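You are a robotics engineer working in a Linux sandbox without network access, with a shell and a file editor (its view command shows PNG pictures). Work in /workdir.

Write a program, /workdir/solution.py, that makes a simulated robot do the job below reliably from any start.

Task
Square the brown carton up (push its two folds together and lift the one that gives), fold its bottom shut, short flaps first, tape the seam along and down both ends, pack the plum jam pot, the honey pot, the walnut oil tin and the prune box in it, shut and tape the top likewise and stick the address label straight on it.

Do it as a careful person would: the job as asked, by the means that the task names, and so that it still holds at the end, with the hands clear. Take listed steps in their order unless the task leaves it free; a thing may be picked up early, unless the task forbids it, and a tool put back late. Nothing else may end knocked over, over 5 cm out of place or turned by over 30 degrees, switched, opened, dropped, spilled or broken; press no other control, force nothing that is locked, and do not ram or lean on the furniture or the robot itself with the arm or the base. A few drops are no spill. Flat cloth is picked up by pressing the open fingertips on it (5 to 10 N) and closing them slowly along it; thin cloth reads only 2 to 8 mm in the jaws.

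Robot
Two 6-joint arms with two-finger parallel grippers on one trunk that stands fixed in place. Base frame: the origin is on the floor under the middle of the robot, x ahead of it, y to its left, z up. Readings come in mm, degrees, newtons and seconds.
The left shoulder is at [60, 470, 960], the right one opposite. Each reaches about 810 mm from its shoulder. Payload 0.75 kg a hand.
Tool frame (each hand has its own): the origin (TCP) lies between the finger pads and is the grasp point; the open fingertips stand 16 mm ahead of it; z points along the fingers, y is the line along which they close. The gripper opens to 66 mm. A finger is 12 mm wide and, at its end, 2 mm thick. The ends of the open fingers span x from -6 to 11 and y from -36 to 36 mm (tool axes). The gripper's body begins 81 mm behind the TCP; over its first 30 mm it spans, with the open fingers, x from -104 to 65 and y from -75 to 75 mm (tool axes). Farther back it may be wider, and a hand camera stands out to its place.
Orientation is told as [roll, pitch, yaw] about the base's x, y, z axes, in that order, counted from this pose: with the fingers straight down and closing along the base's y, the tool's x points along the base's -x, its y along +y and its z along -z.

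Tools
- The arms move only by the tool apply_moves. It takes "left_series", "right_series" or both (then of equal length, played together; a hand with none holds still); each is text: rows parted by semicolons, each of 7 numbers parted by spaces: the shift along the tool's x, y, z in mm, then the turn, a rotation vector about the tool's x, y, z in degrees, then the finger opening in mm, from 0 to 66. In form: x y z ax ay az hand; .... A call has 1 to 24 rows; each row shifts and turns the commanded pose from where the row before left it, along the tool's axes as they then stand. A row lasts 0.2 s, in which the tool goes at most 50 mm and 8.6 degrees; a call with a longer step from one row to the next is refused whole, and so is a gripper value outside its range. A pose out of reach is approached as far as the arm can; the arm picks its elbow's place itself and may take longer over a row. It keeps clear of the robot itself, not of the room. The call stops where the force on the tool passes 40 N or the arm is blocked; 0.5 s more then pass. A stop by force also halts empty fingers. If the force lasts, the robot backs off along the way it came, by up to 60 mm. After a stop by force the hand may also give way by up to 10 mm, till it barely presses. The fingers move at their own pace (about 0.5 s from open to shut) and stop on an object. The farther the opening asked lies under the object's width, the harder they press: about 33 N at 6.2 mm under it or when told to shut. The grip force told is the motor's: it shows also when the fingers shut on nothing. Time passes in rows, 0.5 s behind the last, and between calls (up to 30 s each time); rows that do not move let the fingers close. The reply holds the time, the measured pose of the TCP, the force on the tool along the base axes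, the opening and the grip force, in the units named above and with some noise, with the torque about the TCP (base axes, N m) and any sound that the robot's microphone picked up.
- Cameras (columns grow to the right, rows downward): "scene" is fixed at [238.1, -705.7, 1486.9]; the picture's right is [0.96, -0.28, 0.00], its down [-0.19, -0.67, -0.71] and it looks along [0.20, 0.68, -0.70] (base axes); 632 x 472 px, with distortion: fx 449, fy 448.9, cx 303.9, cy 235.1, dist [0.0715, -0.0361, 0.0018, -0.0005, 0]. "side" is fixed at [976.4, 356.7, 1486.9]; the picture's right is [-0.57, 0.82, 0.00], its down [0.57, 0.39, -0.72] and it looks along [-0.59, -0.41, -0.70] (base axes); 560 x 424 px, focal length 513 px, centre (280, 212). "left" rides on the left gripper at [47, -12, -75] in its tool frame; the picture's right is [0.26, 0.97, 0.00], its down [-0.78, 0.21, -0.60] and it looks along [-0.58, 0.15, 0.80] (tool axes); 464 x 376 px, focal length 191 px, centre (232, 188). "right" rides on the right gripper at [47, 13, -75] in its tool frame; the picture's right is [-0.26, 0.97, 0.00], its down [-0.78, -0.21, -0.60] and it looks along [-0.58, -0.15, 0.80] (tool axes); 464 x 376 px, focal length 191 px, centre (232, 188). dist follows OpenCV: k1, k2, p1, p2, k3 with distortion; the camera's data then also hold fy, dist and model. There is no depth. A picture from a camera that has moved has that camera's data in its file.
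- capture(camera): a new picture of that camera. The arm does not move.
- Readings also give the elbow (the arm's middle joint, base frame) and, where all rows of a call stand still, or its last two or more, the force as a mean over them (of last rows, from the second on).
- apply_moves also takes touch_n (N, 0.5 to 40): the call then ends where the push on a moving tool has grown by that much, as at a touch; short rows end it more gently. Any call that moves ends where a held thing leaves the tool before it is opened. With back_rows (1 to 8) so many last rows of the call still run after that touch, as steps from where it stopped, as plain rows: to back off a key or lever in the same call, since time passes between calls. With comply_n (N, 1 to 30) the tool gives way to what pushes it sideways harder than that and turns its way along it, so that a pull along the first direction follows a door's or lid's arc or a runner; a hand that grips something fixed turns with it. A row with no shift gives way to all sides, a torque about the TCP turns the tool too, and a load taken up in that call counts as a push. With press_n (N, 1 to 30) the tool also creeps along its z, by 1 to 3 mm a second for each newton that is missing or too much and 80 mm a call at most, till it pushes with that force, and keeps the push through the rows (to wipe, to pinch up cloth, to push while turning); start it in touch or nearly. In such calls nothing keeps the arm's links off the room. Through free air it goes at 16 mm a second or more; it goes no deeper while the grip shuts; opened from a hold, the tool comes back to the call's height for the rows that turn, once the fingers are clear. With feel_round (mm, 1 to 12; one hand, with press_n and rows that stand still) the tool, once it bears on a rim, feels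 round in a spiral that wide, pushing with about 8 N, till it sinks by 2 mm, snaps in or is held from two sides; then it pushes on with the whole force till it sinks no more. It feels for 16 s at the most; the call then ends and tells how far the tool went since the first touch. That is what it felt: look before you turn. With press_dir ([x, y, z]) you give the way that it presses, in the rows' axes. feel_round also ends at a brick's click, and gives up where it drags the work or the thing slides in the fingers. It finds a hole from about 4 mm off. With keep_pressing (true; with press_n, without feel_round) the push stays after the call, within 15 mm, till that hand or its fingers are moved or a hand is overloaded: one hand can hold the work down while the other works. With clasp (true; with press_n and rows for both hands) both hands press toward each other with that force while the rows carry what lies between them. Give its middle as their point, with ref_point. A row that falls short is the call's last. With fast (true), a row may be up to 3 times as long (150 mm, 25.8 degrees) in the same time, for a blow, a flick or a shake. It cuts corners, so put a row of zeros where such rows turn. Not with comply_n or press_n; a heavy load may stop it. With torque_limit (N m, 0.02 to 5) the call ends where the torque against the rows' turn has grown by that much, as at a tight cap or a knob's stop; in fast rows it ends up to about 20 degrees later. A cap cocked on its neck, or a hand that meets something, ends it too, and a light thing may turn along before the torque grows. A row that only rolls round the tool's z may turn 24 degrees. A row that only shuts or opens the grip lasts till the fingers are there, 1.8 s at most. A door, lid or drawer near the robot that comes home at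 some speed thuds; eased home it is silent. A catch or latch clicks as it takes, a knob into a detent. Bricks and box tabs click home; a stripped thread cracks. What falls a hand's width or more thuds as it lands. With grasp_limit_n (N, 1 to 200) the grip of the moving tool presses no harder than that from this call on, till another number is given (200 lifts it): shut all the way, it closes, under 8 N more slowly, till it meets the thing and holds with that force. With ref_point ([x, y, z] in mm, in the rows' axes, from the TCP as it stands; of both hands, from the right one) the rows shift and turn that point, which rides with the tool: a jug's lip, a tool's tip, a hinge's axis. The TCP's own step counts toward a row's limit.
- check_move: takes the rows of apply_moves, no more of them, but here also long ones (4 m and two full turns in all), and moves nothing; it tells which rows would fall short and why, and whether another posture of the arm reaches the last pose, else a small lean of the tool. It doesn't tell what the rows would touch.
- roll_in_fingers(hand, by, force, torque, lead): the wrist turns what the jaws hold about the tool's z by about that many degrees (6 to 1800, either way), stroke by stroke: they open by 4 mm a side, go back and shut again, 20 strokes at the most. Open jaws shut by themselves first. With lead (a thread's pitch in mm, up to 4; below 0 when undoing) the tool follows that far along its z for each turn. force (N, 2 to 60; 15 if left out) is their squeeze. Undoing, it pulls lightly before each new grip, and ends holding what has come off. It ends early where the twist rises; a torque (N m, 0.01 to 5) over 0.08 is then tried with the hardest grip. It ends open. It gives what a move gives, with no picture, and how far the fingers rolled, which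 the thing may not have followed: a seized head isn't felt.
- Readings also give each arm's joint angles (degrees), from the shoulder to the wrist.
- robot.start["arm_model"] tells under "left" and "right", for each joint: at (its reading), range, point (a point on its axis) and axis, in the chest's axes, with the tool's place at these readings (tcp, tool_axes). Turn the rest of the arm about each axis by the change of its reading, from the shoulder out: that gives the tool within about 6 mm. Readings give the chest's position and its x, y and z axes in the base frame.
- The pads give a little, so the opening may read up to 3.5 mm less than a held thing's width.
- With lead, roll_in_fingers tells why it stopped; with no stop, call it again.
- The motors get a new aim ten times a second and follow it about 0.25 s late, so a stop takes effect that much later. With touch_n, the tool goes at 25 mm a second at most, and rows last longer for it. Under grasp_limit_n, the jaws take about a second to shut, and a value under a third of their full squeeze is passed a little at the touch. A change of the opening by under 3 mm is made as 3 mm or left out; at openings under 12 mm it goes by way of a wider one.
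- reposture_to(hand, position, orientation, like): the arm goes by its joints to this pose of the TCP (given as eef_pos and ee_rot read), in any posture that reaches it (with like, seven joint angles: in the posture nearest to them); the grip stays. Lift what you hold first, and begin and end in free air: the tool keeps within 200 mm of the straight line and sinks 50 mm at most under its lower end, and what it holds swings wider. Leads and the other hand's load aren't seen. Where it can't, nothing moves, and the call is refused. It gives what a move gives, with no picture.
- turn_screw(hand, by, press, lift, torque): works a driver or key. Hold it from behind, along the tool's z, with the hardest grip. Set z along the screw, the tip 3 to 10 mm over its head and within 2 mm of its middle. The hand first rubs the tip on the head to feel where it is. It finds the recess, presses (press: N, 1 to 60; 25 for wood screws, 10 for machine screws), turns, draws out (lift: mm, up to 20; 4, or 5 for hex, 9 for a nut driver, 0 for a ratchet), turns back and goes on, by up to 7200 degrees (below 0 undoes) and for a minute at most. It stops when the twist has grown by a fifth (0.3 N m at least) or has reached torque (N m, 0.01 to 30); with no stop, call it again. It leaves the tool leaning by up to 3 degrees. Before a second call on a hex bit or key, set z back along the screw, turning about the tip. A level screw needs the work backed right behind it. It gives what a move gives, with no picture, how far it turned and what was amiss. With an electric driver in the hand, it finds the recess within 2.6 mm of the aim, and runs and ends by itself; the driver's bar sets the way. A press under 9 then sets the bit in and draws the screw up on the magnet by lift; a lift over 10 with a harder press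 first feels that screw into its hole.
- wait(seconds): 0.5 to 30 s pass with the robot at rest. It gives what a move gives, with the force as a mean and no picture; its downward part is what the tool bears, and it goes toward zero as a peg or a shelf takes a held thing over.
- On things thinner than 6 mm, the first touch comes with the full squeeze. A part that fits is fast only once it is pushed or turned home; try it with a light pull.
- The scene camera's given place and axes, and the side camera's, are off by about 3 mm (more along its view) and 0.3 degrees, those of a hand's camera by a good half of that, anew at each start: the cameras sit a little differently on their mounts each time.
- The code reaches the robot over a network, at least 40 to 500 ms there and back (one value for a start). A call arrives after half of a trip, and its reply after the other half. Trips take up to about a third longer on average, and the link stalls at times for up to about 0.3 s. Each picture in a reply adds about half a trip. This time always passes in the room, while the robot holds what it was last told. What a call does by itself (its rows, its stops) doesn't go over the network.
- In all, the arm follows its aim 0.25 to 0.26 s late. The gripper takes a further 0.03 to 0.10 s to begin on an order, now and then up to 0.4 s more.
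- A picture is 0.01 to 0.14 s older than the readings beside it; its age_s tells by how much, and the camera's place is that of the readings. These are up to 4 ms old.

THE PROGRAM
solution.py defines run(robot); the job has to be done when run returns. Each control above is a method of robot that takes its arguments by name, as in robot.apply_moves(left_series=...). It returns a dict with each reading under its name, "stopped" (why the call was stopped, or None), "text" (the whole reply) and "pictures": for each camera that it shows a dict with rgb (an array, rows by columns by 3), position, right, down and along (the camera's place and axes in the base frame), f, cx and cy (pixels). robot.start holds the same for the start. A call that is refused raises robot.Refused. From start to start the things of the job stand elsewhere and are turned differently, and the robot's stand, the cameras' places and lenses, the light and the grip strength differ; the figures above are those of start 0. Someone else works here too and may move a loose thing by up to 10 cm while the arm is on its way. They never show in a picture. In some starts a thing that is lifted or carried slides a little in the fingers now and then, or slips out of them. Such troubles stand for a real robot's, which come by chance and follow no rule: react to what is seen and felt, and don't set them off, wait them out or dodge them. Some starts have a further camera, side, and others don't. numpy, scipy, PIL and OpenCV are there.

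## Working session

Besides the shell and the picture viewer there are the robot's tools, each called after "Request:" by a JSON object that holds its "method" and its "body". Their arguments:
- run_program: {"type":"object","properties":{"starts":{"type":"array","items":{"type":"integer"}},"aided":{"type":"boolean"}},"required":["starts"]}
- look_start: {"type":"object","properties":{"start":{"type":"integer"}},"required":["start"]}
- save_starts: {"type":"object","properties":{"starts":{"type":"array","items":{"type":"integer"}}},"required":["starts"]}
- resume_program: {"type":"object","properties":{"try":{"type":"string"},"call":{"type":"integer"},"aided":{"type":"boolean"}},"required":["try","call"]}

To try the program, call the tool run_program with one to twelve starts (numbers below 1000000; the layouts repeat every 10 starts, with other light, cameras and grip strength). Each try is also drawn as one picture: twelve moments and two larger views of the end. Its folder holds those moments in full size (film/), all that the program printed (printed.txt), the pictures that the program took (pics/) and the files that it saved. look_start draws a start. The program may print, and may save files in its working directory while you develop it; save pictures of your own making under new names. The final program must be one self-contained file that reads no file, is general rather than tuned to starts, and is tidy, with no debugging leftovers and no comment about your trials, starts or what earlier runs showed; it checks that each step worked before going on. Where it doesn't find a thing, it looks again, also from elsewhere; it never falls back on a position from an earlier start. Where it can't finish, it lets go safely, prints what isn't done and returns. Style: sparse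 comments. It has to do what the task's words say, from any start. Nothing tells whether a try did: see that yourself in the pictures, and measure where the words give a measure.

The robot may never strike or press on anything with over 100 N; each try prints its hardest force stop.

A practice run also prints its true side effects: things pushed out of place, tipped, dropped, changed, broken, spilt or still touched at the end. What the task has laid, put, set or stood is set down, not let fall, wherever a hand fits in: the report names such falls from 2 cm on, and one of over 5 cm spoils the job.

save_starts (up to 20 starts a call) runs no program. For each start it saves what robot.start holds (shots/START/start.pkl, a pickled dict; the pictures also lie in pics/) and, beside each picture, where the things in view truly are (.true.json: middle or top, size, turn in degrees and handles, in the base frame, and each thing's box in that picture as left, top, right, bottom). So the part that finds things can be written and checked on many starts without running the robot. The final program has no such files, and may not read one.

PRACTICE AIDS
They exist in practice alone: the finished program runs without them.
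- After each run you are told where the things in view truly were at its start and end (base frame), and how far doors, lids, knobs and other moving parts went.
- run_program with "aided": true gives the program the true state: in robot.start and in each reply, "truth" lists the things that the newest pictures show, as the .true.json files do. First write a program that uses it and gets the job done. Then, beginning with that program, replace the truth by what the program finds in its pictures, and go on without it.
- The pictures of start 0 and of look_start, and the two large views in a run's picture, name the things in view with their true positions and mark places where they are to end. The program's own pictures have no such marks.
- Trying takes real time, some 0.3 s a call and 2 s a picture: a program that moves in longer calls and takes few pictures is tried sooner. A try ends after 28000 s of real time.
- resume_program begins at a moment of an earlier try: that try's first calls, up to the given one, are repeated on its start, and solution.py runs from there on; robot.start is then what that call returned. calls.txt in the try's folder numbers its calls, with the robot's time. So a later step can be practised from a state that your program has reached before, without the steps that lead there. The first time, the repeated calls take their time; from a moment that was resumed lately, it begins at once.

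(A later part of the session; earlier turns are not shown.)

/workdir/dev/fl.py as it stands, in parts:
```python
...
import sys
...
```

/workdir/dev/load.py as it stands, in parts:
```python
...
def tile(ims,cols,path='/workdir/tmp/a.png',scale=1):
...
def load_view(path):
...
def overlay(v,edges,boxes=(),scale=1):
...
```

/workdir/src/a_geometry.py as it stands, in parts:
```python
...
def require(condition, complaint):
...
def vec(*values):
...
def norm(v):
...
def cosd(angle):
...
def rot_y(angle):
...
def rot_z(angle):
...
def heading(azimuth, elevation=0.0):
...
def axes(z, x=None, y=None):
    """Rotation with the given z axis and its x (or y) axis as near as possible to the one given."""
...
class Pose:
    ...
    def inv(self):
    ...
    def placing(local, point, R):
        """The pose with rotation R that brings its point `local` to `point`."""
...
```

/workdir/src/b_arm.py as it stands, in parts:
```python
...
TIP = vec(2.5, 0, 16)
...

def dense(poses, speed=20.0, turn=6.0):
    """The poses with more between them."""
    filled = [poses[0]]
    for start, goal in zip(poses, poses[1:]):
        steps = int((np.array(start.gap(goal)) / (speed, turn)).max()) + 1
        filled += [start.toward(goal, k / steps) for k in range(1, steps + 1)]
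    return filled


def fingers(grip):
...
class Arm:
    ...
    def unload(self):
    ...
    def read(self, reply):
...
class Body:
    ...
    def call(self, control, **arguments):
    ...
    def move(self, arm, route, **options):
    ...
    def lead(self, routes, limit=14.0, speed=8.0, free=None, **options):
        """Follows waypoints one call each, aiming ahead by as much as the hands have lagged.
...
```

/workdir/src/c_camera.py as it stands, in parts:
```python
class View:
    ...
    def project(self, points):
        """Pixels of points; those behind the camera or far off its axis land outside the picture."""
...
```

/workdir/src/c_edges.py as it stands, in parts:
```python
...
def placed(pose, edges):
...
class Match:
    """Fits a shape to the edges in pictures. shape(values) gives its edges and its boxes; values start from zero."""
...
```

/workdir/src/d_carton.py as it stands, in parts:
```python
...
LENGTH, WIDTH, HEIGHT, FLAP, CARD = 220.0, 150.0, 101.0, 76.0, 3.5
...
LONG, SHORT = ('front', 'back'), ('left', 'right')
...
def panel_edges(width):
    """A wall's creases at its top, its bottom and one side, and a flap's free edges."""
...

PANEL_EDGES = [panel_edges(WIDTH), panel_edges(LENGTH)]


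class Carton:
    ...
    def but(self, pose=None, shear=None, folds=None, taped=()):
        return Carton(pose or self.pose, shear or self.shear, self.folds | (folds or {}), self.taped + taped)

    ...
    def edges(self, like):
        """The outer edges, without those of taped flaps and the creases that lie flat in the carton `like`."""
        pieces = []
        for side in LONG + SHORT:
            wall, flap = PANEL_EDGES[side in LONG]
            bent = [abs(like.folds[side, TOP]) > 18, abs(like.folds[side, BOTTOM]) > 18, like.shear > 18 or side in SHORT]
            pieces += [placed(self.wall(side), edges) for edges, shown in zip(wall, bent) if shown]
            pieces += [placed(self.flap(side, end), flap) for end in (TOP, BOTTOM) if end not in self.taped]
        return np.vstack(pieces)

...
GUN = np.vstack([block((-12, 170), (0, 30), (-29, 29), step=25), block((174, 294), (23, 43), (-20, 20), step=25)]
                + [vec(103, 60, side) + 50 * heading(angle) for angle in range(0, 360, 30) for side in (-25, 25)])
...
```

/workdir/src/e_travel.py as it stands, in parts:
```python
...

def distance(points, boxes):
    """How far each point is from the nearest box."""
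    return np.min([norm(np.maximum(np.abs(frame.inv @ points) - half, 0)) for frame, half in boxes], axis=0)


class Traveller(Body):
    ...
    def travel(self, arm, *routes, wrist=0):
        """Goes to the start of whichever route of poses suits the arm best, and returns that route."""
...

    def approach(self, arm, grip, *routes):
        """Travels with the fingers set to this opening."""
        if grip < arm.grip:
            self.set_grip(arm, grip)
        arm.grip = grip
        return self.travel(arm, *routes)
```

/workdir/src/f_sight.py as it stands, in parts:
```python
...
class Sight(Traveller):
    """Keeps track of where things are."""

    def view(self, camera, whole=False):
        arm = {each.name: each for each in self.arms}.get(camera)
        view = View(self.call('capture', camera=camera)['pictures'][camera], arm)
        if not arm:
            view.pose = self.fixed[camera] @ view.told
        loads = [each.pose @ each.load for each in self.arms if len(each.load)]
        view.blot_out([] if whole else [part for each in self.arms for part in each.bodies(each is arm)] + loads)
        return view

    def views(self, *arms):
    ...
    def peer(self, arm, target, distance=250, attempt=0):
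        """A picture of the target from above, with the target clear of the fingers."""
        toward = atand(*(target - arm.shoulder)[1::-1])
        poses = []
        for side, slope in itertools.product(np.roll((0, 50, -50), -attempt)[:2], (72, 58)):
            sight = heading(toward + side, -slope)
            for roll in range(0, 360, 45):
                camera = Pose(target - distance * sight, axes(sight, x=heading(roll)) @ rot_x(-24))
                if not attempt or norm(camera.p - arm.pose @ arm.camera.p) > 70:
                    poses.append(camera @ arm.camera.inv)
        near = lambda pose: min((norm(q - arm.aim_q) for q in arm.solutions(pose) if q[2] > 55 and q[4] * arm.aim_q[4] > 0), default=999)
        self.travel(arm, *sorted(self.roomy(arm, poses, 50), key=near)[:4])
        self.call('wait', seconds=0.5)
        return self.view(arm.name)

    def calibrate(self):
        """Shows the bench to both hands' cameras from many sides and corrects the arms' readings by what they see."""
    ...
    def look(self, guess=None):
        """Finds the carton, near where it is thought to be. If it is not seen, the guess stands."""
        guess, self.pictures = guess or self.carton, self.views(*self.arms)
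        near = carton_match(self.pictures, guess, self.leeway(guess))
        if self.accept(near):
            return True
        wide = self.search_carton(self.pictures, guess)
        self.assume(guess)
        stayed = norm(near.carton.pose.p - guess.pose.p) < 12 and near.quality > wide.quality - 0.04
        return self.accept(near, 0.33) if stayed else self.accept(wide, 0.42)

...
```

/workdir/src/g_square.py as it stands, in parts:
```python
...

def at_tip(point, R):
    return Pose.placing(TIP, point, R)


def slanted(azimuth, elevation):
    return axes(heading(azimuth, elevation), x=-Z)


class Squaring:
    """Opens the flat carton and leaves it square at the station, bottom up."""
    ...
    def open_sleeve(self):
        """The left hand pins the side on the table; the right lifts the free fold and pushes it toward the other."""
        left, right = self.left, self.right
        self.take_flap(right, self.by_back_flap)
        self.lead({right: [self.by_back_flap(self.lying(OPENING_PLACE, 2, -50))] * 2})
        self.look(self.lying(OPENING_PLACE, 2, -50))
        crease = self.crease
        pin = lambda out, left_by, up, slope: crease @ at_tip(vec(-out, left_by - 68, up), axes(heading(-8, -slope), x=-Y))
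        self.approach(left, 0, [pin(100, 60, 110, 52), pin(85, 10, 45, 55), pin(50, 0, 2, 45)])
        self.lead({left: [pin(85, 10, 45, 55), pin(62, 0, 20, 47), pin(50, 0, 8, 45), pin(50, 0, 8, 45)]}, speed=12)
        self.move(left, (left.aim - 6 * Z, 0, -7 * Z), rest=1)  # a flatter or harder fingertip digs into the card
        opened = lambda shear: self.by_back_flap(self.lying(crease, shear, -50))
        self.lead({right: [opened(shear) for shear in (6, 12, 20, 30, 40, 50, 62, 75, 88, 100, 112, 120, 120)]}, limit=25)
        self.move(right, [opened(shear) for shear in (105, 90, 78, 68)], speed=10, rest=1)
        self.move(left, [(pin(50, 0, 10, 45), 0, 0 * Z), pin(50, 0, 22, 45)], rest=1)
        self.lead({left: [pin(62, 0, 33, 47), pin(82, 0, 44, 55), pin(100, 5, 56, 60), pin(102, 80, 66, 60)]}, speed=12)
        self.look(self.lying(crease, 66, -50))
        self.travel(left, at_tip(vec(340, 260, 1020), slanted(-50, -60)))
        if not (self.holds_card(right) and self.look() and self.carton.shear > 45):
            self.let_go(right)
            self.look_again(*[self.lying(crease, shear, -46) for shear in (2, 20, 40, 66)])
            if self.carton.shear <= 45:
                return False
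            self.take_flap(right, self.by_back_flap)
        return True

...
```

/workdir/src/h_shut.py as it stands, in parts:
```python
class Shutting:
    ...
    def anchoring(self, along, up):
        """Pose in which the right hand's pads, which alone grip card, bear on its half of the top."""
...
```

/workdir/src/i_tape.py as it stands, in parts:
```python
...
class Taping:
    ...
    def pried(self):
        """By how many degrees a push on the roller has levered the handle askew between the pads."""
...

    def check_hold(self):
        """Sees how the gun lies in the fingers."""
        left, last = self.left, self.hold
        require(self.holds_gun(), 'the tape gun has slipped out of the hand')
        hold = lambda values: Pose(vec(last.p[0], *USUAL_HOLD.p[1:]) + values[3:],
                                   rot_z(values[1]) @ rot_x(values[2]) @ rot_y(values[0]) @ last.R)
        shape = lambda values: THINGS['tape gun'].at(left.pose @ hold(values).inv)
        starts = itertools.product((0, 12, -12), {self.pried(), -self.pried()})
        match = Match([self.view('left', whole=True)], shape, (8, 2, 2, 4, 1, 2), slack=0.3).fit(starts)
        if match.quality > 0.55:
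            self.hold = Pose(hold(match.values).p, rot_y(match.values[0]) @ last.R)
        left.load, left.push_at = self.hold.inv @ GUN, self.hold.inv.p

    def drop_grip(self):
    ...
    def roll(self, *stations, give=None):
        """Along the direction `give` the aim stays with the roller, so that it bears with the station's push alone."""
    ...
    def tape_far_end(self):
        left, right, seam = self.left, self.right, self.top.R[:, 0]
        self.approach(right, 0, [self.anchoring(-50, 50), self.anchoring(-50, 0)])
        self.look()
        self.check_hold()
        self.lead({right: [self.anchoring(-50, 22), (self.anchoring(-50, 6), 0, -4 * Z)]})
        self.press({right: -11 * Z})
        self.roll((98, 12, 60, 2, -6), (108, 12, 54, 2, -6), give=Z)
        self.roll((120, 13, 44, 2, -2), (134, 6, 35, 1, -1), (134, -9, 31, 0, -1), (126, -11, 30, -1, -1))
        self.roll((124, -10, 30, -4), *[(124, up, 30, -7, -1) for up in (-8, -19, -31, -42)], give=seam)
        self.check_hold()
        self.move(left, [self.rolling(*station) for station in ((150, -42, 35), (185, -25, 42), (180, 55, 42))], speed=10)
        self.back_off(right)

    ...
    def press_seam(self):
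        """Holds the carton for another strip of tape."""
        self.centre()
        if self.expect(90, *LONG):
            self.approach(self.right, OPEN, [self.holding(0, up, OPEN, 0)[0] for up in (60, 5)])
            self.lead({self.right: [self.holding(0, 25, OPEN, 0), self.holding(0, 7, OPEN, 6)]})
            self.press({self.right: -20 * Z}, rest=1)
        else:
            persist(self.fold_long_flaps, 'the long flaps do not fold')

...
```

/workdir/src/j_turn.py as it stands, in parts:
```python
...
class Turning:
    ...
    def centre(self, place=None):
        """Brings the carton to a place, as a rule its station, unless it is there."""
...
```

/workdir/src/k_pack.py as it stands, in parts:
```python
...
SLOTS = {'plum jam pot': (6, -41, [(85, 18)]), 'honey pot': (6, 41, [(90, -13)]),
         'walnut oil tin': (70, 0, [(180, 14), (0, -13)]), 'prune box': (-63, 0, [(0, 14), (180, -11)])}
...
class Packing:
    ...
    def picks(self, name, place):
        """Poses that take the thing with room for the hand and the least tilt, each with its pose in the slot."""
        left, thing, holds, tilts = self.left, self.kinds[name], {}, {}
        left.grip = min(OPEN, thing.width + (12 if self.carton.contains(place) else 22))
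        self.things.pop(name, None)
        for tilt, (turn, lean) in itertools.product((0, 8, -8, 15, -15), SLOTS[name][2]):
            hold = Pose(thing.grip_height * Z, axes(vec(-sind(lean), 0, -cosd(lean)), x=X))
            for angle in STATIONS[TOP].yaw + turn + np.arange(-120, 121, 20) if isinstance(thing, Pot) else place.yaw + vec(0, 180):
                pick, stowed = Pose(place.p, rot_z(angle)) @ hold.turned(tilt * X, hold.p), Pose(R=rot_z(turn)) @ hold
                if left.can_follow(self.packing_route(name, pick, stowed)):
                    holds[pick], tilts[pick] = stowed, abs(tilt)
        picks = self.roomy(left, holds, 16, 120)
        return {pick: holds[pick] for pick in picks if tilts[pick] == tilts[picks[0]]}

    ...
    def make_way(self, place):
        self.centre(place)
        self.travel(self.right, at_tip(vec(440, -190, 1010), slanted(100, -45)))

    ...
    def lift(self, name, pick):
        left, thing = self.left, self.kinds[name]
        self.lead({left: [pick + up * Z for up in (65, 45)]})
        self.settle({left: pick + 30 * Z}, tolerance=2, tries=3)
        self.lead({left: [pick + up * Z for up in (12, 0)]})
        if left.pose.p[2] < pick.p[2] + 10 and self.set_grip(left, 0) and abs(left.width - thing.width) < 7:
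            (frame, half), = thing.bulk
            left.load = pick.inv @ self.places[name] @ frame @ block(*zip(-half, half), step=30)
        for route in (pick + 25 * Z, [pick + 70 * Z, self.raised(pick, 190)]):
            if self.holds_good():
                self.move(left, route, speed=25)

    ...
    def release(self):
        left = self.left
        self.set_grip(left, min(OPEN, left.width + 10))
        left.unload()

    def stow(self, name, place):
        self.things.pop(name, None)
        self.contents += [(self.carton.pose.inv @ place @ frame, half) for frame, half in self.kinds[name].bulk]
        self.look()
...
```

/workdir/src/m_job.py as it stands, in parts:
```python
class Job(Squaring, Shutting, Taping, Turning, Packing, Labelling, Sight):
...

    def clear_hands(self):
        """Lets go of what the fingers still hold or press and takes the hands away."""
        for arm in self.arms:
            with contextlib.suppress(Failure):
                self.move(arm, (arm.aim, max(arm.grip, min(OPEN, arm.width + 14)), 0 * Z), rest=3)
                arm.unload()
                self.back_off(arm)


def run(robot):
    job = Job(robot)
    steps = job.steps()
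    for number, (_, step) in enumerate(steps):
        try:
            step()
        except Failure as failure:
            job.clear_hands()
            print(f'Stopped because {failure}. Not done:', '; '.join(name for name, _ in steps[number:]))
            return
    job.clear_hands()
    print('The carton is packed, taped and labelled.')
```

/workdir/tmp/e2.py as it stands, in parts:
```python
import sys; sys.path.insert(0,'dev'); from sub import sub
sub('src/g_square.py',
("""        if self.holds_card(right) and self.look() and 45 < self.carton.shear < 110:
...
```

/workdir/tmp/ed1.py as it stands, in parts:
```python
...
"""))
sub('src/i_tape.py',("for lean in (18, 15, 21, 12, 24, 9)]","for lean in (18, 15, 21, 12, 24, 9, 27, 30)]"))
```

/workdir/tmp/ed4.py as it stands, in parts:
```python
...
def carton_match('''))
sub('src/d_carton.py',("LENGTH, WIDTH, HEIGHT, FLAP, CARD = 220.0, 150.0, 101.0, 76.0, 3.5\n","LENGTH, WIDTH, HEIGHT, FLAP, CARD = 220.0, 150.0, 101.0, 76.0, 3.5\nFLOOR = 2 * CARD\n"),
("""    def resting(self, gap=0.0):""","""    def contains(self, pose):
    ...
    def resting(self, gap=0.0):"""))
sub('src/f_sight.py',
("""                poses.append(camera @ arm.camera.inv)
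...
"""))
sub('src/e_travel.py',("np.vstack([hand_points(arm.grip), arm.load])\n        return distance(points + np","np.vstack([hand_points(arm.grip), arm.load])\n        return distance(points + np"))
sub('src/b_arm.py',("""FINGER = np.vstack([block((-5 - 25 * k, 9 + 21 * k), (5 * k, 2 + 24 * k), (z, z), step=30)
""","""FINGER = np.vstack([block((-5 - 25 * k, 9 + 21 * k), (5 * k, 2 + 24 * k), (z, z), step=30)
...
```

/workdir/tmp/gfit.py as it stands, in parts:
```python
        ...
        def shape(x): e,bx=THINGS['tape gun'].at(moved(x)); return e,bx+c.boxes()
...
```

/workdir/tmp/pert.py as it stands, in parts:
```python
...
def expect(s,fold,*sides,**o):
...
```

View /workdir/tmp/a.png

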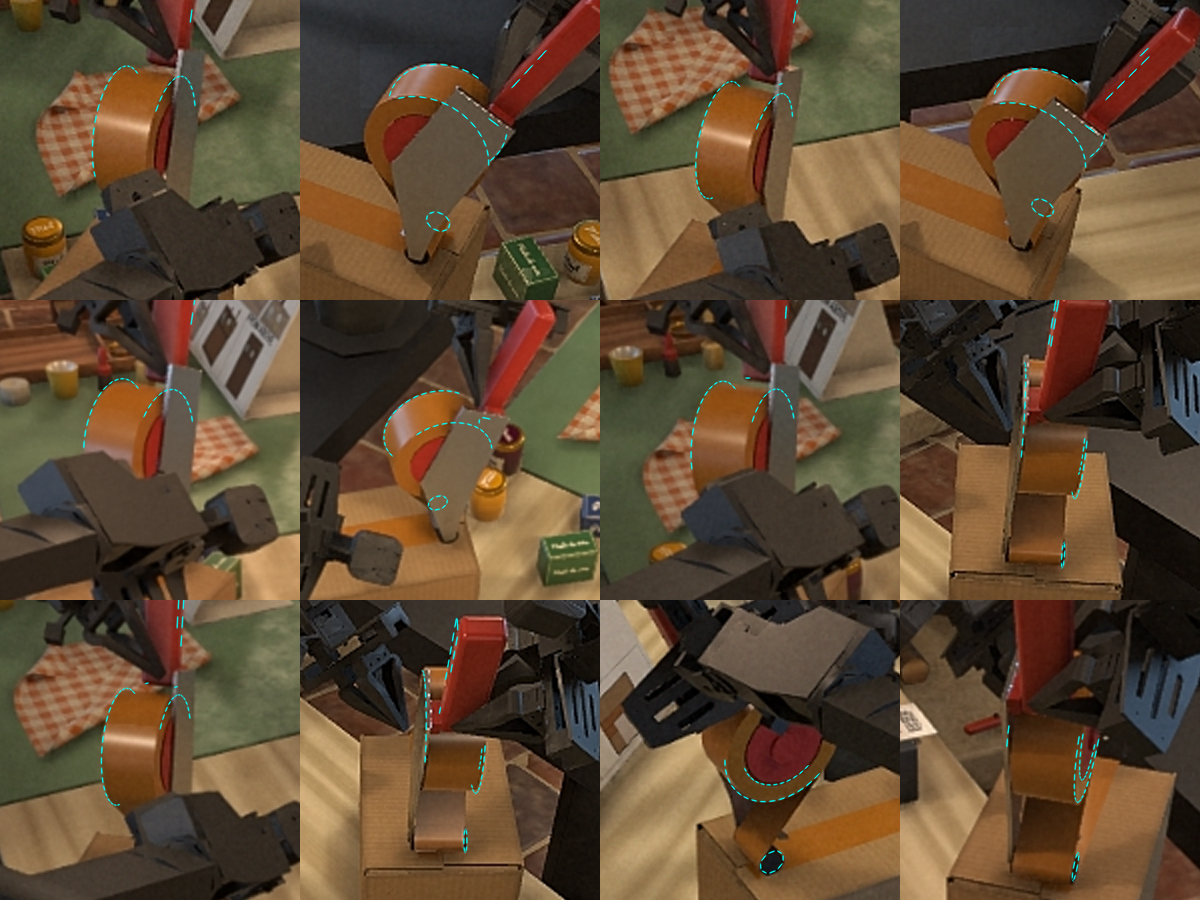

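```bash
cd /workdir; python dev/lg.py 090 5 5 70 61 73 64 | grep -v "^L" | cut -c1-200 | head -90; cat dev/x90.py; cat tmp/t1.py
```

```text
== 090_start61
MARK - pack 502
S506 close_in:144 plum jam pot [365.5 393.3 740 ] -0 err[-0.0, -0.5, 0.0] yaw0.0
 lift506 plum jam pot room45 at[365.5 393.3 796 ] yaw117
 grip512 lift:65 l w50.6
 >> 514 STOP 7 (left hand): the held thing left the tool; the comman []
FALSE515 lower_in [plum jam pot]
FALSE515 lower_in [plum jam pot]
 MOVED 520 plum jam pot [363.0, 393.0, 771.0] [373.0, 410.0, 771.0] 0
FOUND526 plum jam pot lie0 [375 410.3 740 ] -0 (array([375.5, 410.9, 771 ]), -27.0, 0)
FALSE526 pack [plum jam pot]
MARK - pack 527
S530 close_in:144 plum jam pot [375.4 411 740 ] -0 err[-0.1, 0.1, 0.0] yaw0.0
 lift530 plum jam pot room43 at[375.4 411 796 ] yaw137
 grip536 lift:65 l w50.8
 MOVED 553 plum jam pot [426.0, 15.0, 952.0] [423.0, 14.0, 775.0] 0
MARK - pack 557
S561 close_in:144 honey pot [388.8 304 740 ] 0 err[-0.1, 0.0, 0.0] yaw0.0
 lift561 honey pot room26 at[388.8 304 796 ] yaw162
 grip567 lift:65 l w51.1
 MOVED 584 honey pot [362.0, 60.0, 952.0] [360.0, 62.0, 774.0] 0
MARK - pack 588
S592 close_in:144 walnut oil tin [536.3 262.1 740 ] 43 err[-0.8, -0.5, 0.0] yaw-0.8
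 lift592 walnut oil tin room20 at[536.3 262.1 794 ] yaw-137
 grip598 lift:65 l w39.6
 MOVED 616 walnut oil tin [433.0, 86.0, 951.0] [430.0, 88.0, 777.0] 0
MARK - pack 620
S624 close_in:144 prune box [550.7 370.8 740 ] 26 err[0.1, 0.2, 0.0] yaw0.2
 lift624 prune box room16 at[550.7 370.8 774 ] yaw-152
 grip630 lift:65 l w46.0
 MOVED 648 prune box [350.0, -17.0, 943.0] [348.0, -17.0, 767.0] 0
== 090_start64
MARK - pack 508
 MOVED 512 plum jam pot [413.0, 262.0, 771.0] [379.0, 306.0, 771.0] 0
S512 close_in:144 plum jam pot [386.7 307 740 ] 0 err[-0.9, 0.1, 0.0] yaw0.0
S515 close_in:144 plum jam pot [387.1 307.1 740 ] 0 err[-0.6, 0.2, 0.0] yaw0.0
 lift515 plum jam pot room18 at[387.1 307.1 796 ] yaw97
 grip521 lift:65 l w51.3
INJECT 523 plum jam pot 0.55
 grip526 pack:109 l w0.0
FALSE526 lower_in [plum jam pot]
FALSE526 lower_in [plum jam pot]
 MOVED 531 plum jam pot [379.0, 306.0, 771.0] [410.0, 61.0, 770.0] 90
FAILED pack the goods at 569: Failure(the plum jam pot is not to be found) File "/workdir/src/k_pack.py", line 130, in <lambda>
== 090_start70
MARK - pack 504
S508 close_in:144 plum jam pot [467.2 218.5 740 ] 0 err[0.2, -1.5, 0.0] yaw0.0
 lift508 plum jam pot room12 at[467.2 218.5 796 ] yaw74
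 grip514 lift:65 l w52.0
 MOVED 531 plum jam pot [422.0, 5.0, 947.0] [422.0, 4.0, 774.0] 0
MARK - pack 535
S539 close_in:144 honey pot [356.2 343.8 740 ] -0 err[0.5, 0.0, 0.0] yaw0.0
 lift539 honey pot room18 at[356.2 343.8 796 ] yaw162
 grip545 lift:65 l w50.7
 MOVED 562 honey pot [364.0, 55.0, 942.0] [361.0, 57.0, 774.0] 0
MARK - pack 566
S570 close_in:144 walnut oil tin [372.6 257.6 740 ] 4 err[-0.2, 0.8, 0.0] yaw-0.1
 lift570 walnut oil tin room17 at[372.6 257.6 794 ] yaw-179
 grip576 lift:65 l w43.5
INJECT 578 walnut oil tin 0.35
 grip581 pack:109 l w0.0
FALSE581 lower_in [walnut oil tin]
FALSE581 lower_in [walnut oil tin]
 MOVED 586 walnut oil tin [372.0, 255.0, 770.0] [436.0, 278.0, 760.0] 90
 MOVED 586 prune box [448.0, 350.0, 760.0] [451.0, 358.0, 760.0] 0
FOUND592 walnut oil tin lie1 [436.8 279 740 ] 87 (array([436.8, 279.9, 760 ]), -98.0, 90)
FALSE592 pack [walnut oil tin]
MARK - pack 593
S597 close_in:144 walnut oil tin [436.7 280 740 ] 88 err[-0.1, 0.1, 10.0] yaw-84.2
 lift597 walnut oil tin room12 at[436.7 280 774 ] yaw90
 >> 602 STOP 3 (left hand): force a []
 >> 604 STOP 3 (left hand): force a []
FALSE605 lower_in [walnut oil tin]
FALSE605 lower_in [walnut oil tin]
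 MOVED 610 walnut oil tin [436.0, 278.0, 760.0] [446.0, 276.0, 760.0] 90
FOUND616 walnut oil tin lie1 [447.6 278.9 740 ] 87 (array([446.8, 277.9, 760 ]), 177.0, 90)
FALSE616 pack [walnut oil tin]
MARK - pack 617
S620 close_in:144 walnut oil tin [447.7 278.7 740 ] 88 err[0.9, 0.8, 10.0] yaw0.7
 lift620 walnut oil tin room11 at[447.7 278.7 774 ] yaw88
 grip626 lift:65 l w59.3
 MOVED 643 walnut oil tin [438.0, 81.0, 943.0] [433.0, 82.0, 767.0] 90
MARK - pack 647
S651 close_in:144 prune box [450.8 359 740 ] 83 err[-0.9, -0.9, 0.0] yaw0.4
 lift651 prune box room84 at[450.8 359 774 ] yaw-97
 grip657 lift:65 l w44.4
 MOVED 674 prune box [353.0, -25.0, 943.0] [349.0, -25.0, 767.0] 0
== 090_start73
MARK - pack 505
S509 close_in:144 plum jam pot [413.8 249 740 ] 0 err[0.2, -0.6, 0.0] yaw0.0
exec(open('/workdir/dev/load.py').read())
class Clumsy(Watch):
    plan=None
    def lower_in(s,name,hold):
        if s.plan and s.plan[0]==name and s.holds_good():
            share=s.plan[1]; s.plan=None; L=s.left; print('INJECT',s.n,name,share)
            s.move(L,L.aim.toward(s.over_slot(name,hold,175),share),speed=25); s.set_grip(L,OPEN); s.set_grip(L,0)
        return super().lower_in(name,hold)
def run(robot):
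    n=int(os.getcwd().split('start')[-1]) if 'start' in os.getcwd() else -1
    Clumsy.plan={64:('plum jam pot',0.55),70:('walnut oil tin',0.35),73:('honey pot',0.95),75:('prune box',0.6),77:('walnut oil tin',0.75),72:('honey pot',0.4)}.get(n)
    main(robot,cls=Clumsy)
exec(open('/workdir/dev/load.py').read())
S=pickle.load(open('tmp/shots89.pkl','rb')); ims=[]
N=int(sys.argv[1]); bad=0
for i in range(0,len(S),3):
    r,n,t=S[i]
    vs=[load_view(f'{r}/v{n:04d}.pkl') for r,n,_ in S[i:i+N]]; name=t['name']; t0=time.process_time()
    ms=[k.find(vs,rise=5) for k in GOODS[name]]
    good=[m for m in ms if m]
    if good:
        m=max(good,key=lambda m:m.score)
        ms=[k.refine(vs,m.pose,k.turns,5) for k in GOODS[name]]
    o=[]
    best=max([m for m in ms if m and m.good],key=lambda m:m.score,default=None)
    for k,m in zip(GOODS[name],ms):
        if m and m.good: o.append(f"{'*' if m is best else ''}q{m.quality:.2f} s{m.score:.0f} e{(m.pose@vec(0,0,k.bulk[0][1][2])-t['centre']).round().astype(int).tolist()} z{m.pose.p[2]-740:.0f}")
        else: o.append('-')
    print(r[-6:],n,name[:5],t['tilt'],t['centre'][2]-740,' | '.join(o),f'{time.process_time()-t0:.1f}s')
```

```bash
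cd /workdir; cat > tmp/t2.py <<'E'
exec(open('/workdir/dev/load.py').read())
ims=[]
for n,P in ((586,(436.8,279,87)),(589,(436.8,279,87)),(592,(436.8,279,87)),(597,(436.7,280,88)),(610,(447.6,278.9,87)),(613,(447.6,278.9,87)),(616,(447.6,278.9,87)),(620,(447.7,278.7,88))):
    v=load_view(f'runs/090_start70/v{n:04d}.pkl'); im=overlay(v,*GOODS['walnut oil tin'][1].at(Pose((P[0],P[1],740),rot_z(P[2]))),scale=3)
    p=np.clip(v.project(vec(P[0],P[1],770))*3,170,np.array(im.shape[1::-1])-170).astype(int); ims.append(im[p[1]-170:p[1]+170,p[0]-170:p[0]+170])
tile(ims,4)
E
python tmp/t2.py; python dev/fl.py 090_start70 596 606 l
```

```text
596    431  280  827 e  -4    2   -1 r  1 f   1   -0    4 q  26   99   62 w66.0
598    431  280  822 e  -3    2   -1 r  1 f   1   -0    5 q  26   99   61 w66.0
599    433  280  801 e  -4    2   -3 r  1 f   1   -0    5 q  29   99   58 w66.0
600    433  280  788 e  -5    3   -3 r  1 f  -3    1    4 q  31  100   57 w66.0
601    447  279  784 e   8    3   11 r  2 f  -1    2   17 q  32   99   54 w66.0
602 S  449  278  780 e  18    3   29 r  3 f  -5    2    3 q  31  100   52 w66.0
603    448  278  780 e  -0    0    0 r  0 f  -5    0    3 q  31  100   52 w66.0
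604 S  449  278  779 e  18    3   28 r  3 f  -6    2    3 q  32  100   52 w66.0
605    449  278  780 e   0   -0    0 r  0 f  -5    2    4 q  32  100   52 w66.0
606    449  278  780 e   1   -0    0 r  0 f   5   -1   -3 q  32  100   52 w66.0
```

View /workdir/tmp/a.png

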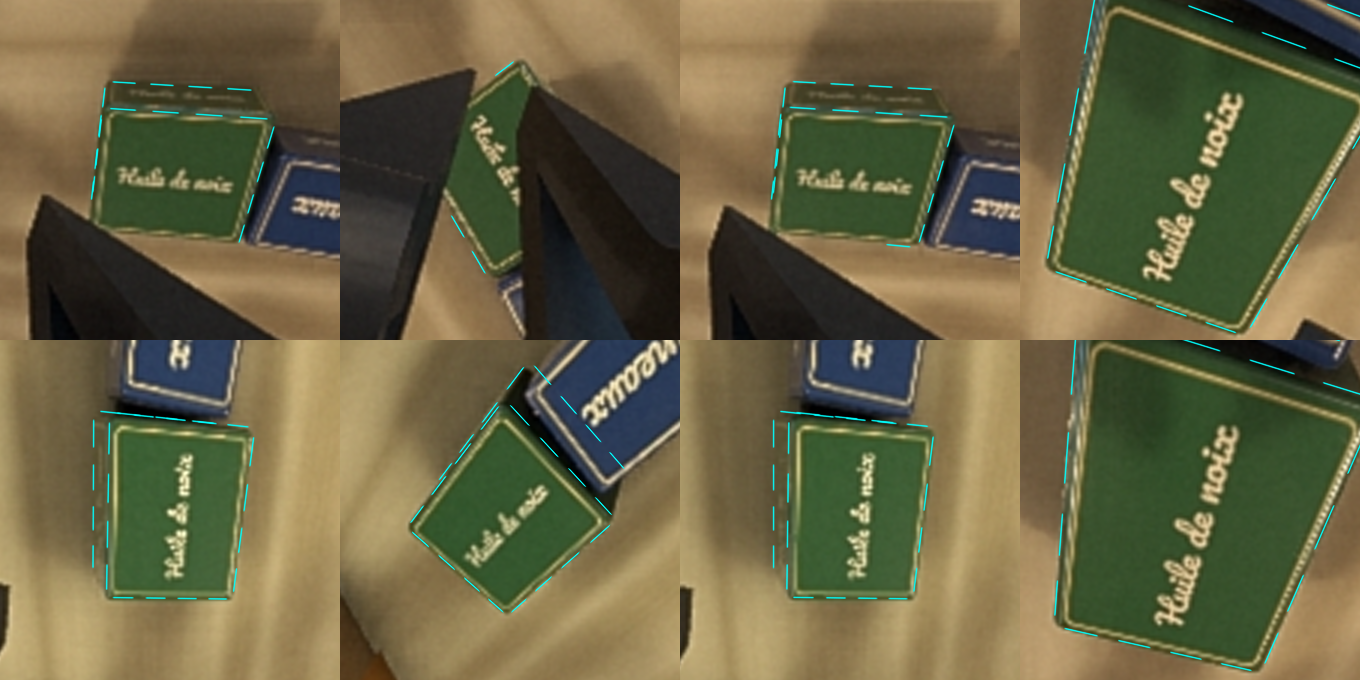

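```bash
cd /workdir; cat > tmp/e1.py <<'E'
import sys; sys.path.insert(0,'dev'); from sub import sub
sub('src/i_tape.py',
("""        if match.quality > 0.55:
            self.hold = Pose(hold(match.values).p, rot_y(match.values[0]) @ last.R)
        left.load, left.push_at = self.hold.inv @ GUN, self.hold.inv.p
""","""        left.unload()
        if match.quality > 0.55:
            self.hold = self.flexed(Pose(hold(match.values).p, rot_y(match.values[0] - 1) @ last.R))
        left.load, left.push_at = self.hold.inv @ GUN, self.hold.inv.p
"""),
("""    def check_hold(self):""","""    def flexed(self, hold):
        \"\"\"The hold as the fixed cameras see it, which takes in how the wrist bends under the gun.\"\"\"
        def shape(values):
            turned = Pose(hold.p + values[2:], rot_z(values[1]) @ rot_y(values[0]) @ hold.R)
            edges, boxes = THINGS['tape gun'].at(self.left.pose @ turned.inv)
            return edges, boxes + self.carton.boxes()

        match = Match(self.views(), shape, (1.25, 1 + self.pried() / 2, 2, 2, 2), slack=1).fit()
        return Pose(hold.p + match.values[4] * Z, rot_y(match.values[0]) @ hold.R) if match.quality > 0.4 and match.support > 12 else hold

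    def check_hold(self):"""),
("""        self.approach(right, 0, [self.anchoring(-50, 50), self.anchoring(-50, 0)])
        self.look()
""","""        self.approach(right, 0, [self.anchoring(-50, 50), self.anchoring(-50, 0)])
        self.look(self.carton.but(taped=(self.end,)))
"""),
("""        self.centre()
        if self.expect(90, *LONG):""","""        self.centre()
        self.park(self.left)
        if self.expect(90, *LONG):"""))
sub('src/d_carton.py',
("""PANEL_EDGES = [panel_edges(WIDTH), panel_edges(LENGTH)]
""","""PANEL_EDGES = [panel_edges(WIDTH), panel_edges(LENGTH)]
TAPE_EDGES = np.array([((along, 24 * side, 0), 12 * X, side * Y) for along in range(-96, 97, 24) for side in (1, -1)])
"""),
("self.folds | (folds or {}), self.taped + taped)","self.folds | (folds or {}), (*{*self.taped, *taped},))"),
("""        \"\"\"The outer edges, without those of taped flaps and the creases that lie flat in the carton `like`.\"\"\"
        pieces = []
""","""        \"\"\"The outer edges, without those of taped flaps and the creases that lie flat in the carton `like`.\"\"\"
        pieces = [placed(self.pose @ Pose(end * (HEIGHT / 2 + 2) * Z), TAPE_EDGES) for end in self.taped]
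"""))
sub('src/f_sight.py',
("""        stayed = norm(near.carton.pose.p - guess.pose.p) < 12 and near.quality > wide.quality - 0.04
""","""        margin = 0.04 if norm(wide.carton.pose.p - near.carton.pose.p) < 12 else 0.12
        stayed = norm(near.carton.pose.p - guess.pose.p) < 12 and near.quality > wide.quality - margin
"""),
("""        poses = []
        for side, slope in itertools.product(np.roll((0, 50, -50), -attempt)[:2], (72, 58)):""",
"""        poses, self.outlooks = [], self.outlooks if attempt else []
        for side, slope in itertools.product(np.roll((0, 50, -50), -attempt)[:2 + bool(attempt)], (72, 58)):"""),
("if not attempt or norm(camera.p - arm.pose @ arm.camera.p) > 70:","if all(norm(camera.p - used) > 60 for used in self.outlooks[-2:]):"),
("""        self.call('wait', seconds=0.5)
        return self.view(arm.name)

    def calibrate""","""        self.outlooks.append(arm.pose @ arm.camera.p)
        self.call('wait', seconds=0.5)
        return self.view(arm.name)

    def calibrate"""),
('''        """A picture of the target from above, with the target clear of the fingers."""''','''        """A picture of the target from above, with the target clear of the fingers. Later attempts take other sides."""'''),
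)
sub('src/e_travel.py',
("""    def approach(self""","""    def park(self, arm):
        self.travel(arm, PARKING[arm.name])

    def approach(self"""),
("""

def distance(""","""PARKING = {'left': at_tip(vec(340, 260, 1020), slanted(-50, -60)), 'right': at_tip(vec(440, -190, 1010), slanted(100, -45))}


def distance("""))
sub('src/g_square.py',
("""def at_tip(point, R):
    return Pose.placing(TIP, point, R)


def slanted(azimuth, elevation):
    return axes(heading(azimuth, elevation), x=-Z)


""",""),
("self.travel(left, at_tip(vec(340, 260, 1020), slanted(-50, -60)))","self.park(left)"))
sub('src/b_arm.py',
("""def dense(poses""","""def at_tip(point, R):
    return Pose.placing(TIP, point, R)


def slanted(azimuth, elevation):
    return axes(heading(azimuth, elevation), x=-Z)


def dense(poses"""))
sub('src/k_pack.py',
("self.travel(self.right, at_tip(vec(440, -190, 1010), slanted(100, -45)))","self.park(self.right)"),
("""        for tilt, (turn, lean) in itertools.product((0, 8, -8, 15, -15), SLOTS[name][2]):""",
"""        possible = [tilt for tilt in (0, 8, -8, 15, -15) if left.grip * cosd(tilt) > thing.width + 5]
        for tilt, (turn, lean) in itertools.product(possible, SLOTS[name][2]):"""),
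("hold.turned(tilt * X, hold.p)","hold.turned(tilt * X, hold @ (12 * Z))"),
("""        self.lead({left: [pick + up * Z for up in (12, 0)]})
""","""        self.lead({left: pick + 11 * Z})
        if left.pose.p[2] < pick.p[2] + 18:
            self.lead({left: pick})
"""))
E
python tmp/e1.py; grep -n "outlooks" src/*.py; cat tmp/stub.py tmp/dd.sh dev/dry.py dev/build.py; cat src/a_geometry.py | head -40
```

```text
src/f_sight.py:24:        poses, self.outlooks = [], self.outlooks if attempt else []
src/f_sight.py:29:                if all(norm(camera.p - used) > 60 for used in self.outlooks[-2:]):
src/f_sight.py:33:        self.outlooks.append(arm.pose @ arm.camera.p)
exec(open('/workdir/dev/load.py').read())
def run(robot): main(robot)
d(){ echo "== $*"; env SOL=/workdir/tmp/pert.py "${@:2}" python dev/dry.py $1 2>&1 | grep -v "^step\|^return_gun\|^drop_grip\|^open_sleeve\|^    \|^Traceback\|dev/\|runpy\|^tape_near_end.* 1[4-9]  *[0-9]*  *[0-9]* <<" | sed 's/  File "\/workdir\/src\/\(.*\)", line /\1:/' | tail -${T:-14} | cut -c1-170; }
# kinematic dry run of solution.py: python dev/dry.py [start] [-v]; prints per job step: min q2, min margin, min |q4|, min arm gap, min furniture clearance
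import sys,os,runpy
exec(open('/workdir/dev/load.py').read())
stats={}
LOW={'call','send','play','follow','move','lead','settle','press','set_grip','swing','reposture','travel','approach','reply','apply_moves','reposture_to','wait','<genexpr>','<listcomp>','carry','roll','come_to','bear','f','<lambda>'}
class Fake:
    dry=True
    class Refused(Exception): pass
    def __init__(s,n):
        s.start=pickle.load(open(f'/workdir/shots/{n}/start.pkl','rb')); s.truth=json.load(open(f'/workdir/shots/{n}/pics/000_scene.true.json'))['things']; s.order=[]
    def reply(s,**k):
        b=sys._getframe(2).f_locals['self']; r=dict(stopped=None,text='',t=0,truth=s.truth)
        for a in b.arms:
            P=a.nominal(a.aim_q); r.update({a.name+'_eef_pos':P.p,a.name+'_ee_rot':Rotation.from_matrix(P.R@DOWN).as_euler('xyz',degrees=True),a.name+'_joint angles':np.insert(a.aim_q,2,0),a.name+'_contact_force':[0,0,0],a.name+'_grip_width':s.width(a)})
        (A,ra),(B,rb)=[a.shell(a.aim_q,a.grip) for a in b.arms]; d=(cdist(A,B)-ra[:,None]-rb).min()
        f=sys._getframe(1)
        while f.f_code.co_name in LOW: f=f.f_back
        key=f.f_code.co_name
        if not s.order or s.order[-1][0]!=key: s.order.append([key,np.full(9,999.),0])
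        fur=[min((norm(np.maximum(np.abs(fr.inv@P)-h,0))-rr).min() for fr,h in FURNITURE[1:]) for P,rr in ((A,ra),(B,rb))]
        v=np.r_[[a.aim_q[2]+a.offsets[2] for a in b.arms],[a.margin(a.aim_q) for a in b.arms],[abs(a.aim_q[4]) for a in b.arms],d,fur]
        if os.environ.get('STEP')==key: print('   line',f.f_lineno,' '.join(f'{x:4.0f}' for x in v),b.left.aim@TIP,b.right.aim@TIP,file=sys.stderr)
        s.order[-1][1]=np.minimum(s.order[-1][1],v); s.order[-1][2]+=1
        return r
    held={}
    def width(s,a):
        if a.grip>0: s.held[a.name]=None; return a.grip
        if not s.held.get(a.name):
            f=sys._getframe(1); w=3.0
            while f:
                if f.f_code.co_name=='take_gun' and a.name=='left': w=22
                if f.f_code.co_name=='pack' and a.name=='left': w=f.f_locals['self'].kinds[f.f_locals['name']].width
                if f.f_code.co_name in('hold_flat','come_behind','fold_first_flap','tape_far_end') or f.f_code.co_name=='open_sleeve' and a.name=='left': w=0.1
                f=f.f_back
            s.held[a.name]=w
        return s.held[a.name]
    def apply_moves(s,**k):
        for key,v in k.items():
            if key.endswith('series'):
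                for row in v.split(';'):
                    x=np.array(row.split(),float); assert norm(x[:3])<=50 and norm(x[3:6])<=8.6,(key,x)
        return s.reply()
    def wait(s,**k): return s.reply()
    def reposture_to(s,**k):
        b=sys._getframe(1).f_locals['self']; a=[a for a in b.arms if a.name==k['hand']][0]; a.aim_q=np.delete(k['like'],2); return s.reply()
    def capture(s,camera): return dict(pictures={camera:s.start['pictures'].get(camera,s.start['pictures']['scene'])},truth=s.truth)
os.makedirs('/workdir/tmp/dry',exist_ok=True); os.chdir('/workdir/tmp/dry')
import io,contextlib
F=Fake(int(sys.argv[1]) if len(sys.argv)>1 else 3)
try:
    with contextlib.redirect_stdout(io.StringIO() if '-v' not in sys.argv else sys.stdout) as o:
        runpy.run_path(os.environ.get('SOL','/workdir/solution.py'))['run'](F)
finally:
    print('step               calls  q2 L,R  margin   |q4|   gap  furniture')
    for k,v,n in F.order:
        bad=min(v[:2])<48 or min(v[2:4])<7 or min(v[4:6])<8 or v[6]<22 or min(v[7:])<5
        if bad or '-a' in sys.argv: print(f'{k:18s} {n:3d} ',' '.join(f'{x:4.0f}' for x in v),'<<' if bad else '')
print('dry ok',sum(o[2] for o in F.order),'calls')
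import glob
open('/workdir/tmp/final.py','w').write('\n\n'.join(open(f).read() for f in sorted(glob.glob('/workdir/src/*.py'))))
import contextlib
import itertools
import re

import cv2
import numpy as np
from scipy import ndimage, sparse
from scipy.optimize import least_squares
from scipy.sparse.csgraph import dijkstra
from scipy.spatial.distance import cdist
from scipy.spatial.transform import Rotation

X, Y, Z = np.eye(3)
DOWN = np.diag([-1.0, 1.0, -1.0])


class Failure(Exception):
    """A step cannot be done."""


def require(condition, complaint):
    if not condition:
        raise Failure(complaint)


def persist(attempt, complaint, tries=3):
    require(any(attempt() for _ in range(tries)), complaint)


def vec(*values):
    return np.array(values, float)


def unit(v):
    return np.asarray(v, float) / np.linalg.norm(v, axis=-1, keepdims=True)


def norm(v):
    return np.linalg.norm(v, axis=-1)
```

```bash
cd /workdir; python - <<'E'
import sys; sys.path.insert(0,'dev'); from sub import sub
sub('src/f_sight.py',('''    """Keeps track of where things are."""
''','''    """Keeps track of where things are."""
    outlooks = []
'''))
sub('src/m_job.py',('''    def clear_hands(self):
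        """Lets go of what the fingers still hold or press and takes the hands away."""
        for arm in self.arms:
            with contextlib.suppress(Failure):
''','''    def set_down(self, arm):
        """Lowers what the hand carries till it bears on something."""
        while len(arm.load) and (arm.pose @ arm.load)[:, 2].min() > TABLE + 3 and arm.pose.p[2] < arm.aim.p[2] + 8:
            require(self.move(arm, arm.aim - 8 * Z), 'the hand is blocked')

    def clear_hands(self):
        """Lets go of what the fingers still hold or press and takes the hands away."""
        for arm in self.arms:
            with contextlib.suppress(Failure):
                self.set_down(arm)
            with contextlib.suppress(Failure):
'''),
('''        except Failure as failure:
''','''        except Exception as failure:
'''))
E
grep -n "take_label\|>>" runs/090_start70/dev.txt | tail -12 | cut -c1-220; python dev/fl.py 090_start70 880 915 r; ls runs/090_start70/film | tail -3; python - <<'E'
from PIL import Image
im=Image.open('/workdir/runs/090_start69/film.png'); print(im.size)
E
```

```text
215:  >> 822 None ['heard: rip']
220:  >> 834 None ['heard: rip']
221:  >> 839 None ['heard: rip']
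222:  >> 841 None ['heard: rip']
223:  >> 843 None ['heard: rip']
225:  >> 845 None ['heard: snap']
228:  >> 854 None ["left hand out of reach, approached as far as the arm can: row 1 (row 1: the arm can't take that pose from this"]
236:  >> 880 None ["right hand out of reach, approached as far as the arm can: row 3 (row 3: the arm would meet the robot's body; "]
237:  >> 883 None ["right hand out of reach, approached as far as the arm can: row 1 (row 1: the arm would meet the robot's body; "]
238:  >> 886 None ["right hand out of reach, approached as far as the arm can: row 1 (row 1: the arm would meet the robot's body; "]
239:  >> 889 None ["right hand out of reach, approached as far as the arm can: row 1 (row 1: the arm would meet the robot's body; "]
240:   grip897 take_label:39 r w0.9
880    331 -400  820 e  -1    1    3 r  1 f  -2    1    9 q  20  172  -71 w24.0
881    331 -400  820 e   0    0    0 r  0 f  -2    2    9 q  20  172  -71 w24.0
882    332 -402  824 e   1    0    7 r  0 f   4   -0    7 q  19  172  -70 w24.0
883    331 -402  821 e  -3   -1   11 r  0 f   1   -0    8 q  19  172  -71 w24.0
884    331 -402  821 e   0    0    0 r  0 f   2   -1    8 q  19  172  -71 w24.0
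885    331 -402  821 e  -3   -1   11 r  0 f   1   -0    8 q  19  172  -71 w24.0
886    331 -402  821 e  -6   -2   15 r  0 f   1   -1    8 q  19  172  -71 w24.0
887    331 -402  821 e   0    0    0 r  0 f   1   -1    7 q  19  172  -71 w24.0
888    331 -401  821 e  -6   -1   15 r  0 f  -1    2    3 q  19  172  -71 w24.0
889    331 -401  821 e  -9   -1   19 r  0 f  -0    2    2 q  19  172  -71 w24.0
890    331 -401  821 e   0    0    0 r  0 f  -0    1    2 q  19  172  -71 w24.0
891    332 -400  821 e  -8   -1   20 r  0 f   0    1    3 q  19  172  -71 w24.0
892    331 -402  821 e  -9   -2   19 r  0 f  -2    2    3 q  19  172  -71 w24.0
893    352 -397  824 e -10   -2   21 r  0 f  -6    0  -12 q  17  169  -65 w24.0
894    353 -397  825 e  -8   -2   22 r  0 f  -3    0   -2 q  17  169  -65 w24.0
895    353 -398  825 e  -7   -2   23 r  0 f   4    1    7 q  17  169  -65 w24.0
896    352 -398  823 e  -8   -3   21 r  0 f   3    3   -2 q  17  169  -65 w24.0
897    353 -398  826 e  -7   -2   24 r  1 f   0    2    5 q  17  169  -66 w 0.9
898    337 -403  942 e -11   -5   17 r  1 f  -2    2   -5 q -38  165  -10 w 0.0
899    382  -32  970 e -11   -6   16 r  1 f  -6   -7    4 q  15  124  -37 w 0.0
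900    388  -28  944 e  -4   -3  -10 r  1 f  -7   -8    4 q  20  123  -40 w 0.0
901    388  -28  944 e  -4   -2  -10 r  1 f  -6   -7    5 q  20  123  -41 w 0.0
902    389  -28  944 e  -3   -2   -9 r  1 f  -5   -5    0 q  20  123  -40 w 0.0
907    388  -29  909 e  -2    1   -5 r  1 f   2    2    5 q  26  123  -48 w 0.0
908    388  -30  892 e  -3   -0   -5 r  1 f  -5   -5    6 q  28  123  -50 w 0.0
909    389  -30  879 e  -2    1   -4 r  1 f  -7   -8    4 q  30  123  -49 w 0.0
910    390  -33  866 e  -1   -1   -2 r  0 f  -1   -1  -10 q  29  122  -42 w 0.0
911    391  -33  858 e   2   -1    3 r  1 f  -4   -7   -4 q  28  120  -34 w 0.0
912    391  -31  858 e   4   -0   10 r  1 f  -9  -11    7 q  28  120  -33 w 0.0
913    391  -31  857 e   4    0    9 r  1 f  -7   -8    7 q  28  120  -33 w 0.0
914    391  -31  857 e   4    0    9 r  1 f  -6   -9    7 q  28  120  -33 w 0.0
915    392  -31  858 e   5    0   10 r  1 f  -6   -8    7 q  28  120  -33 w 0.0
09_1313s.png
10_1509s.png
11_1649s.png
(1280, 1000)
```

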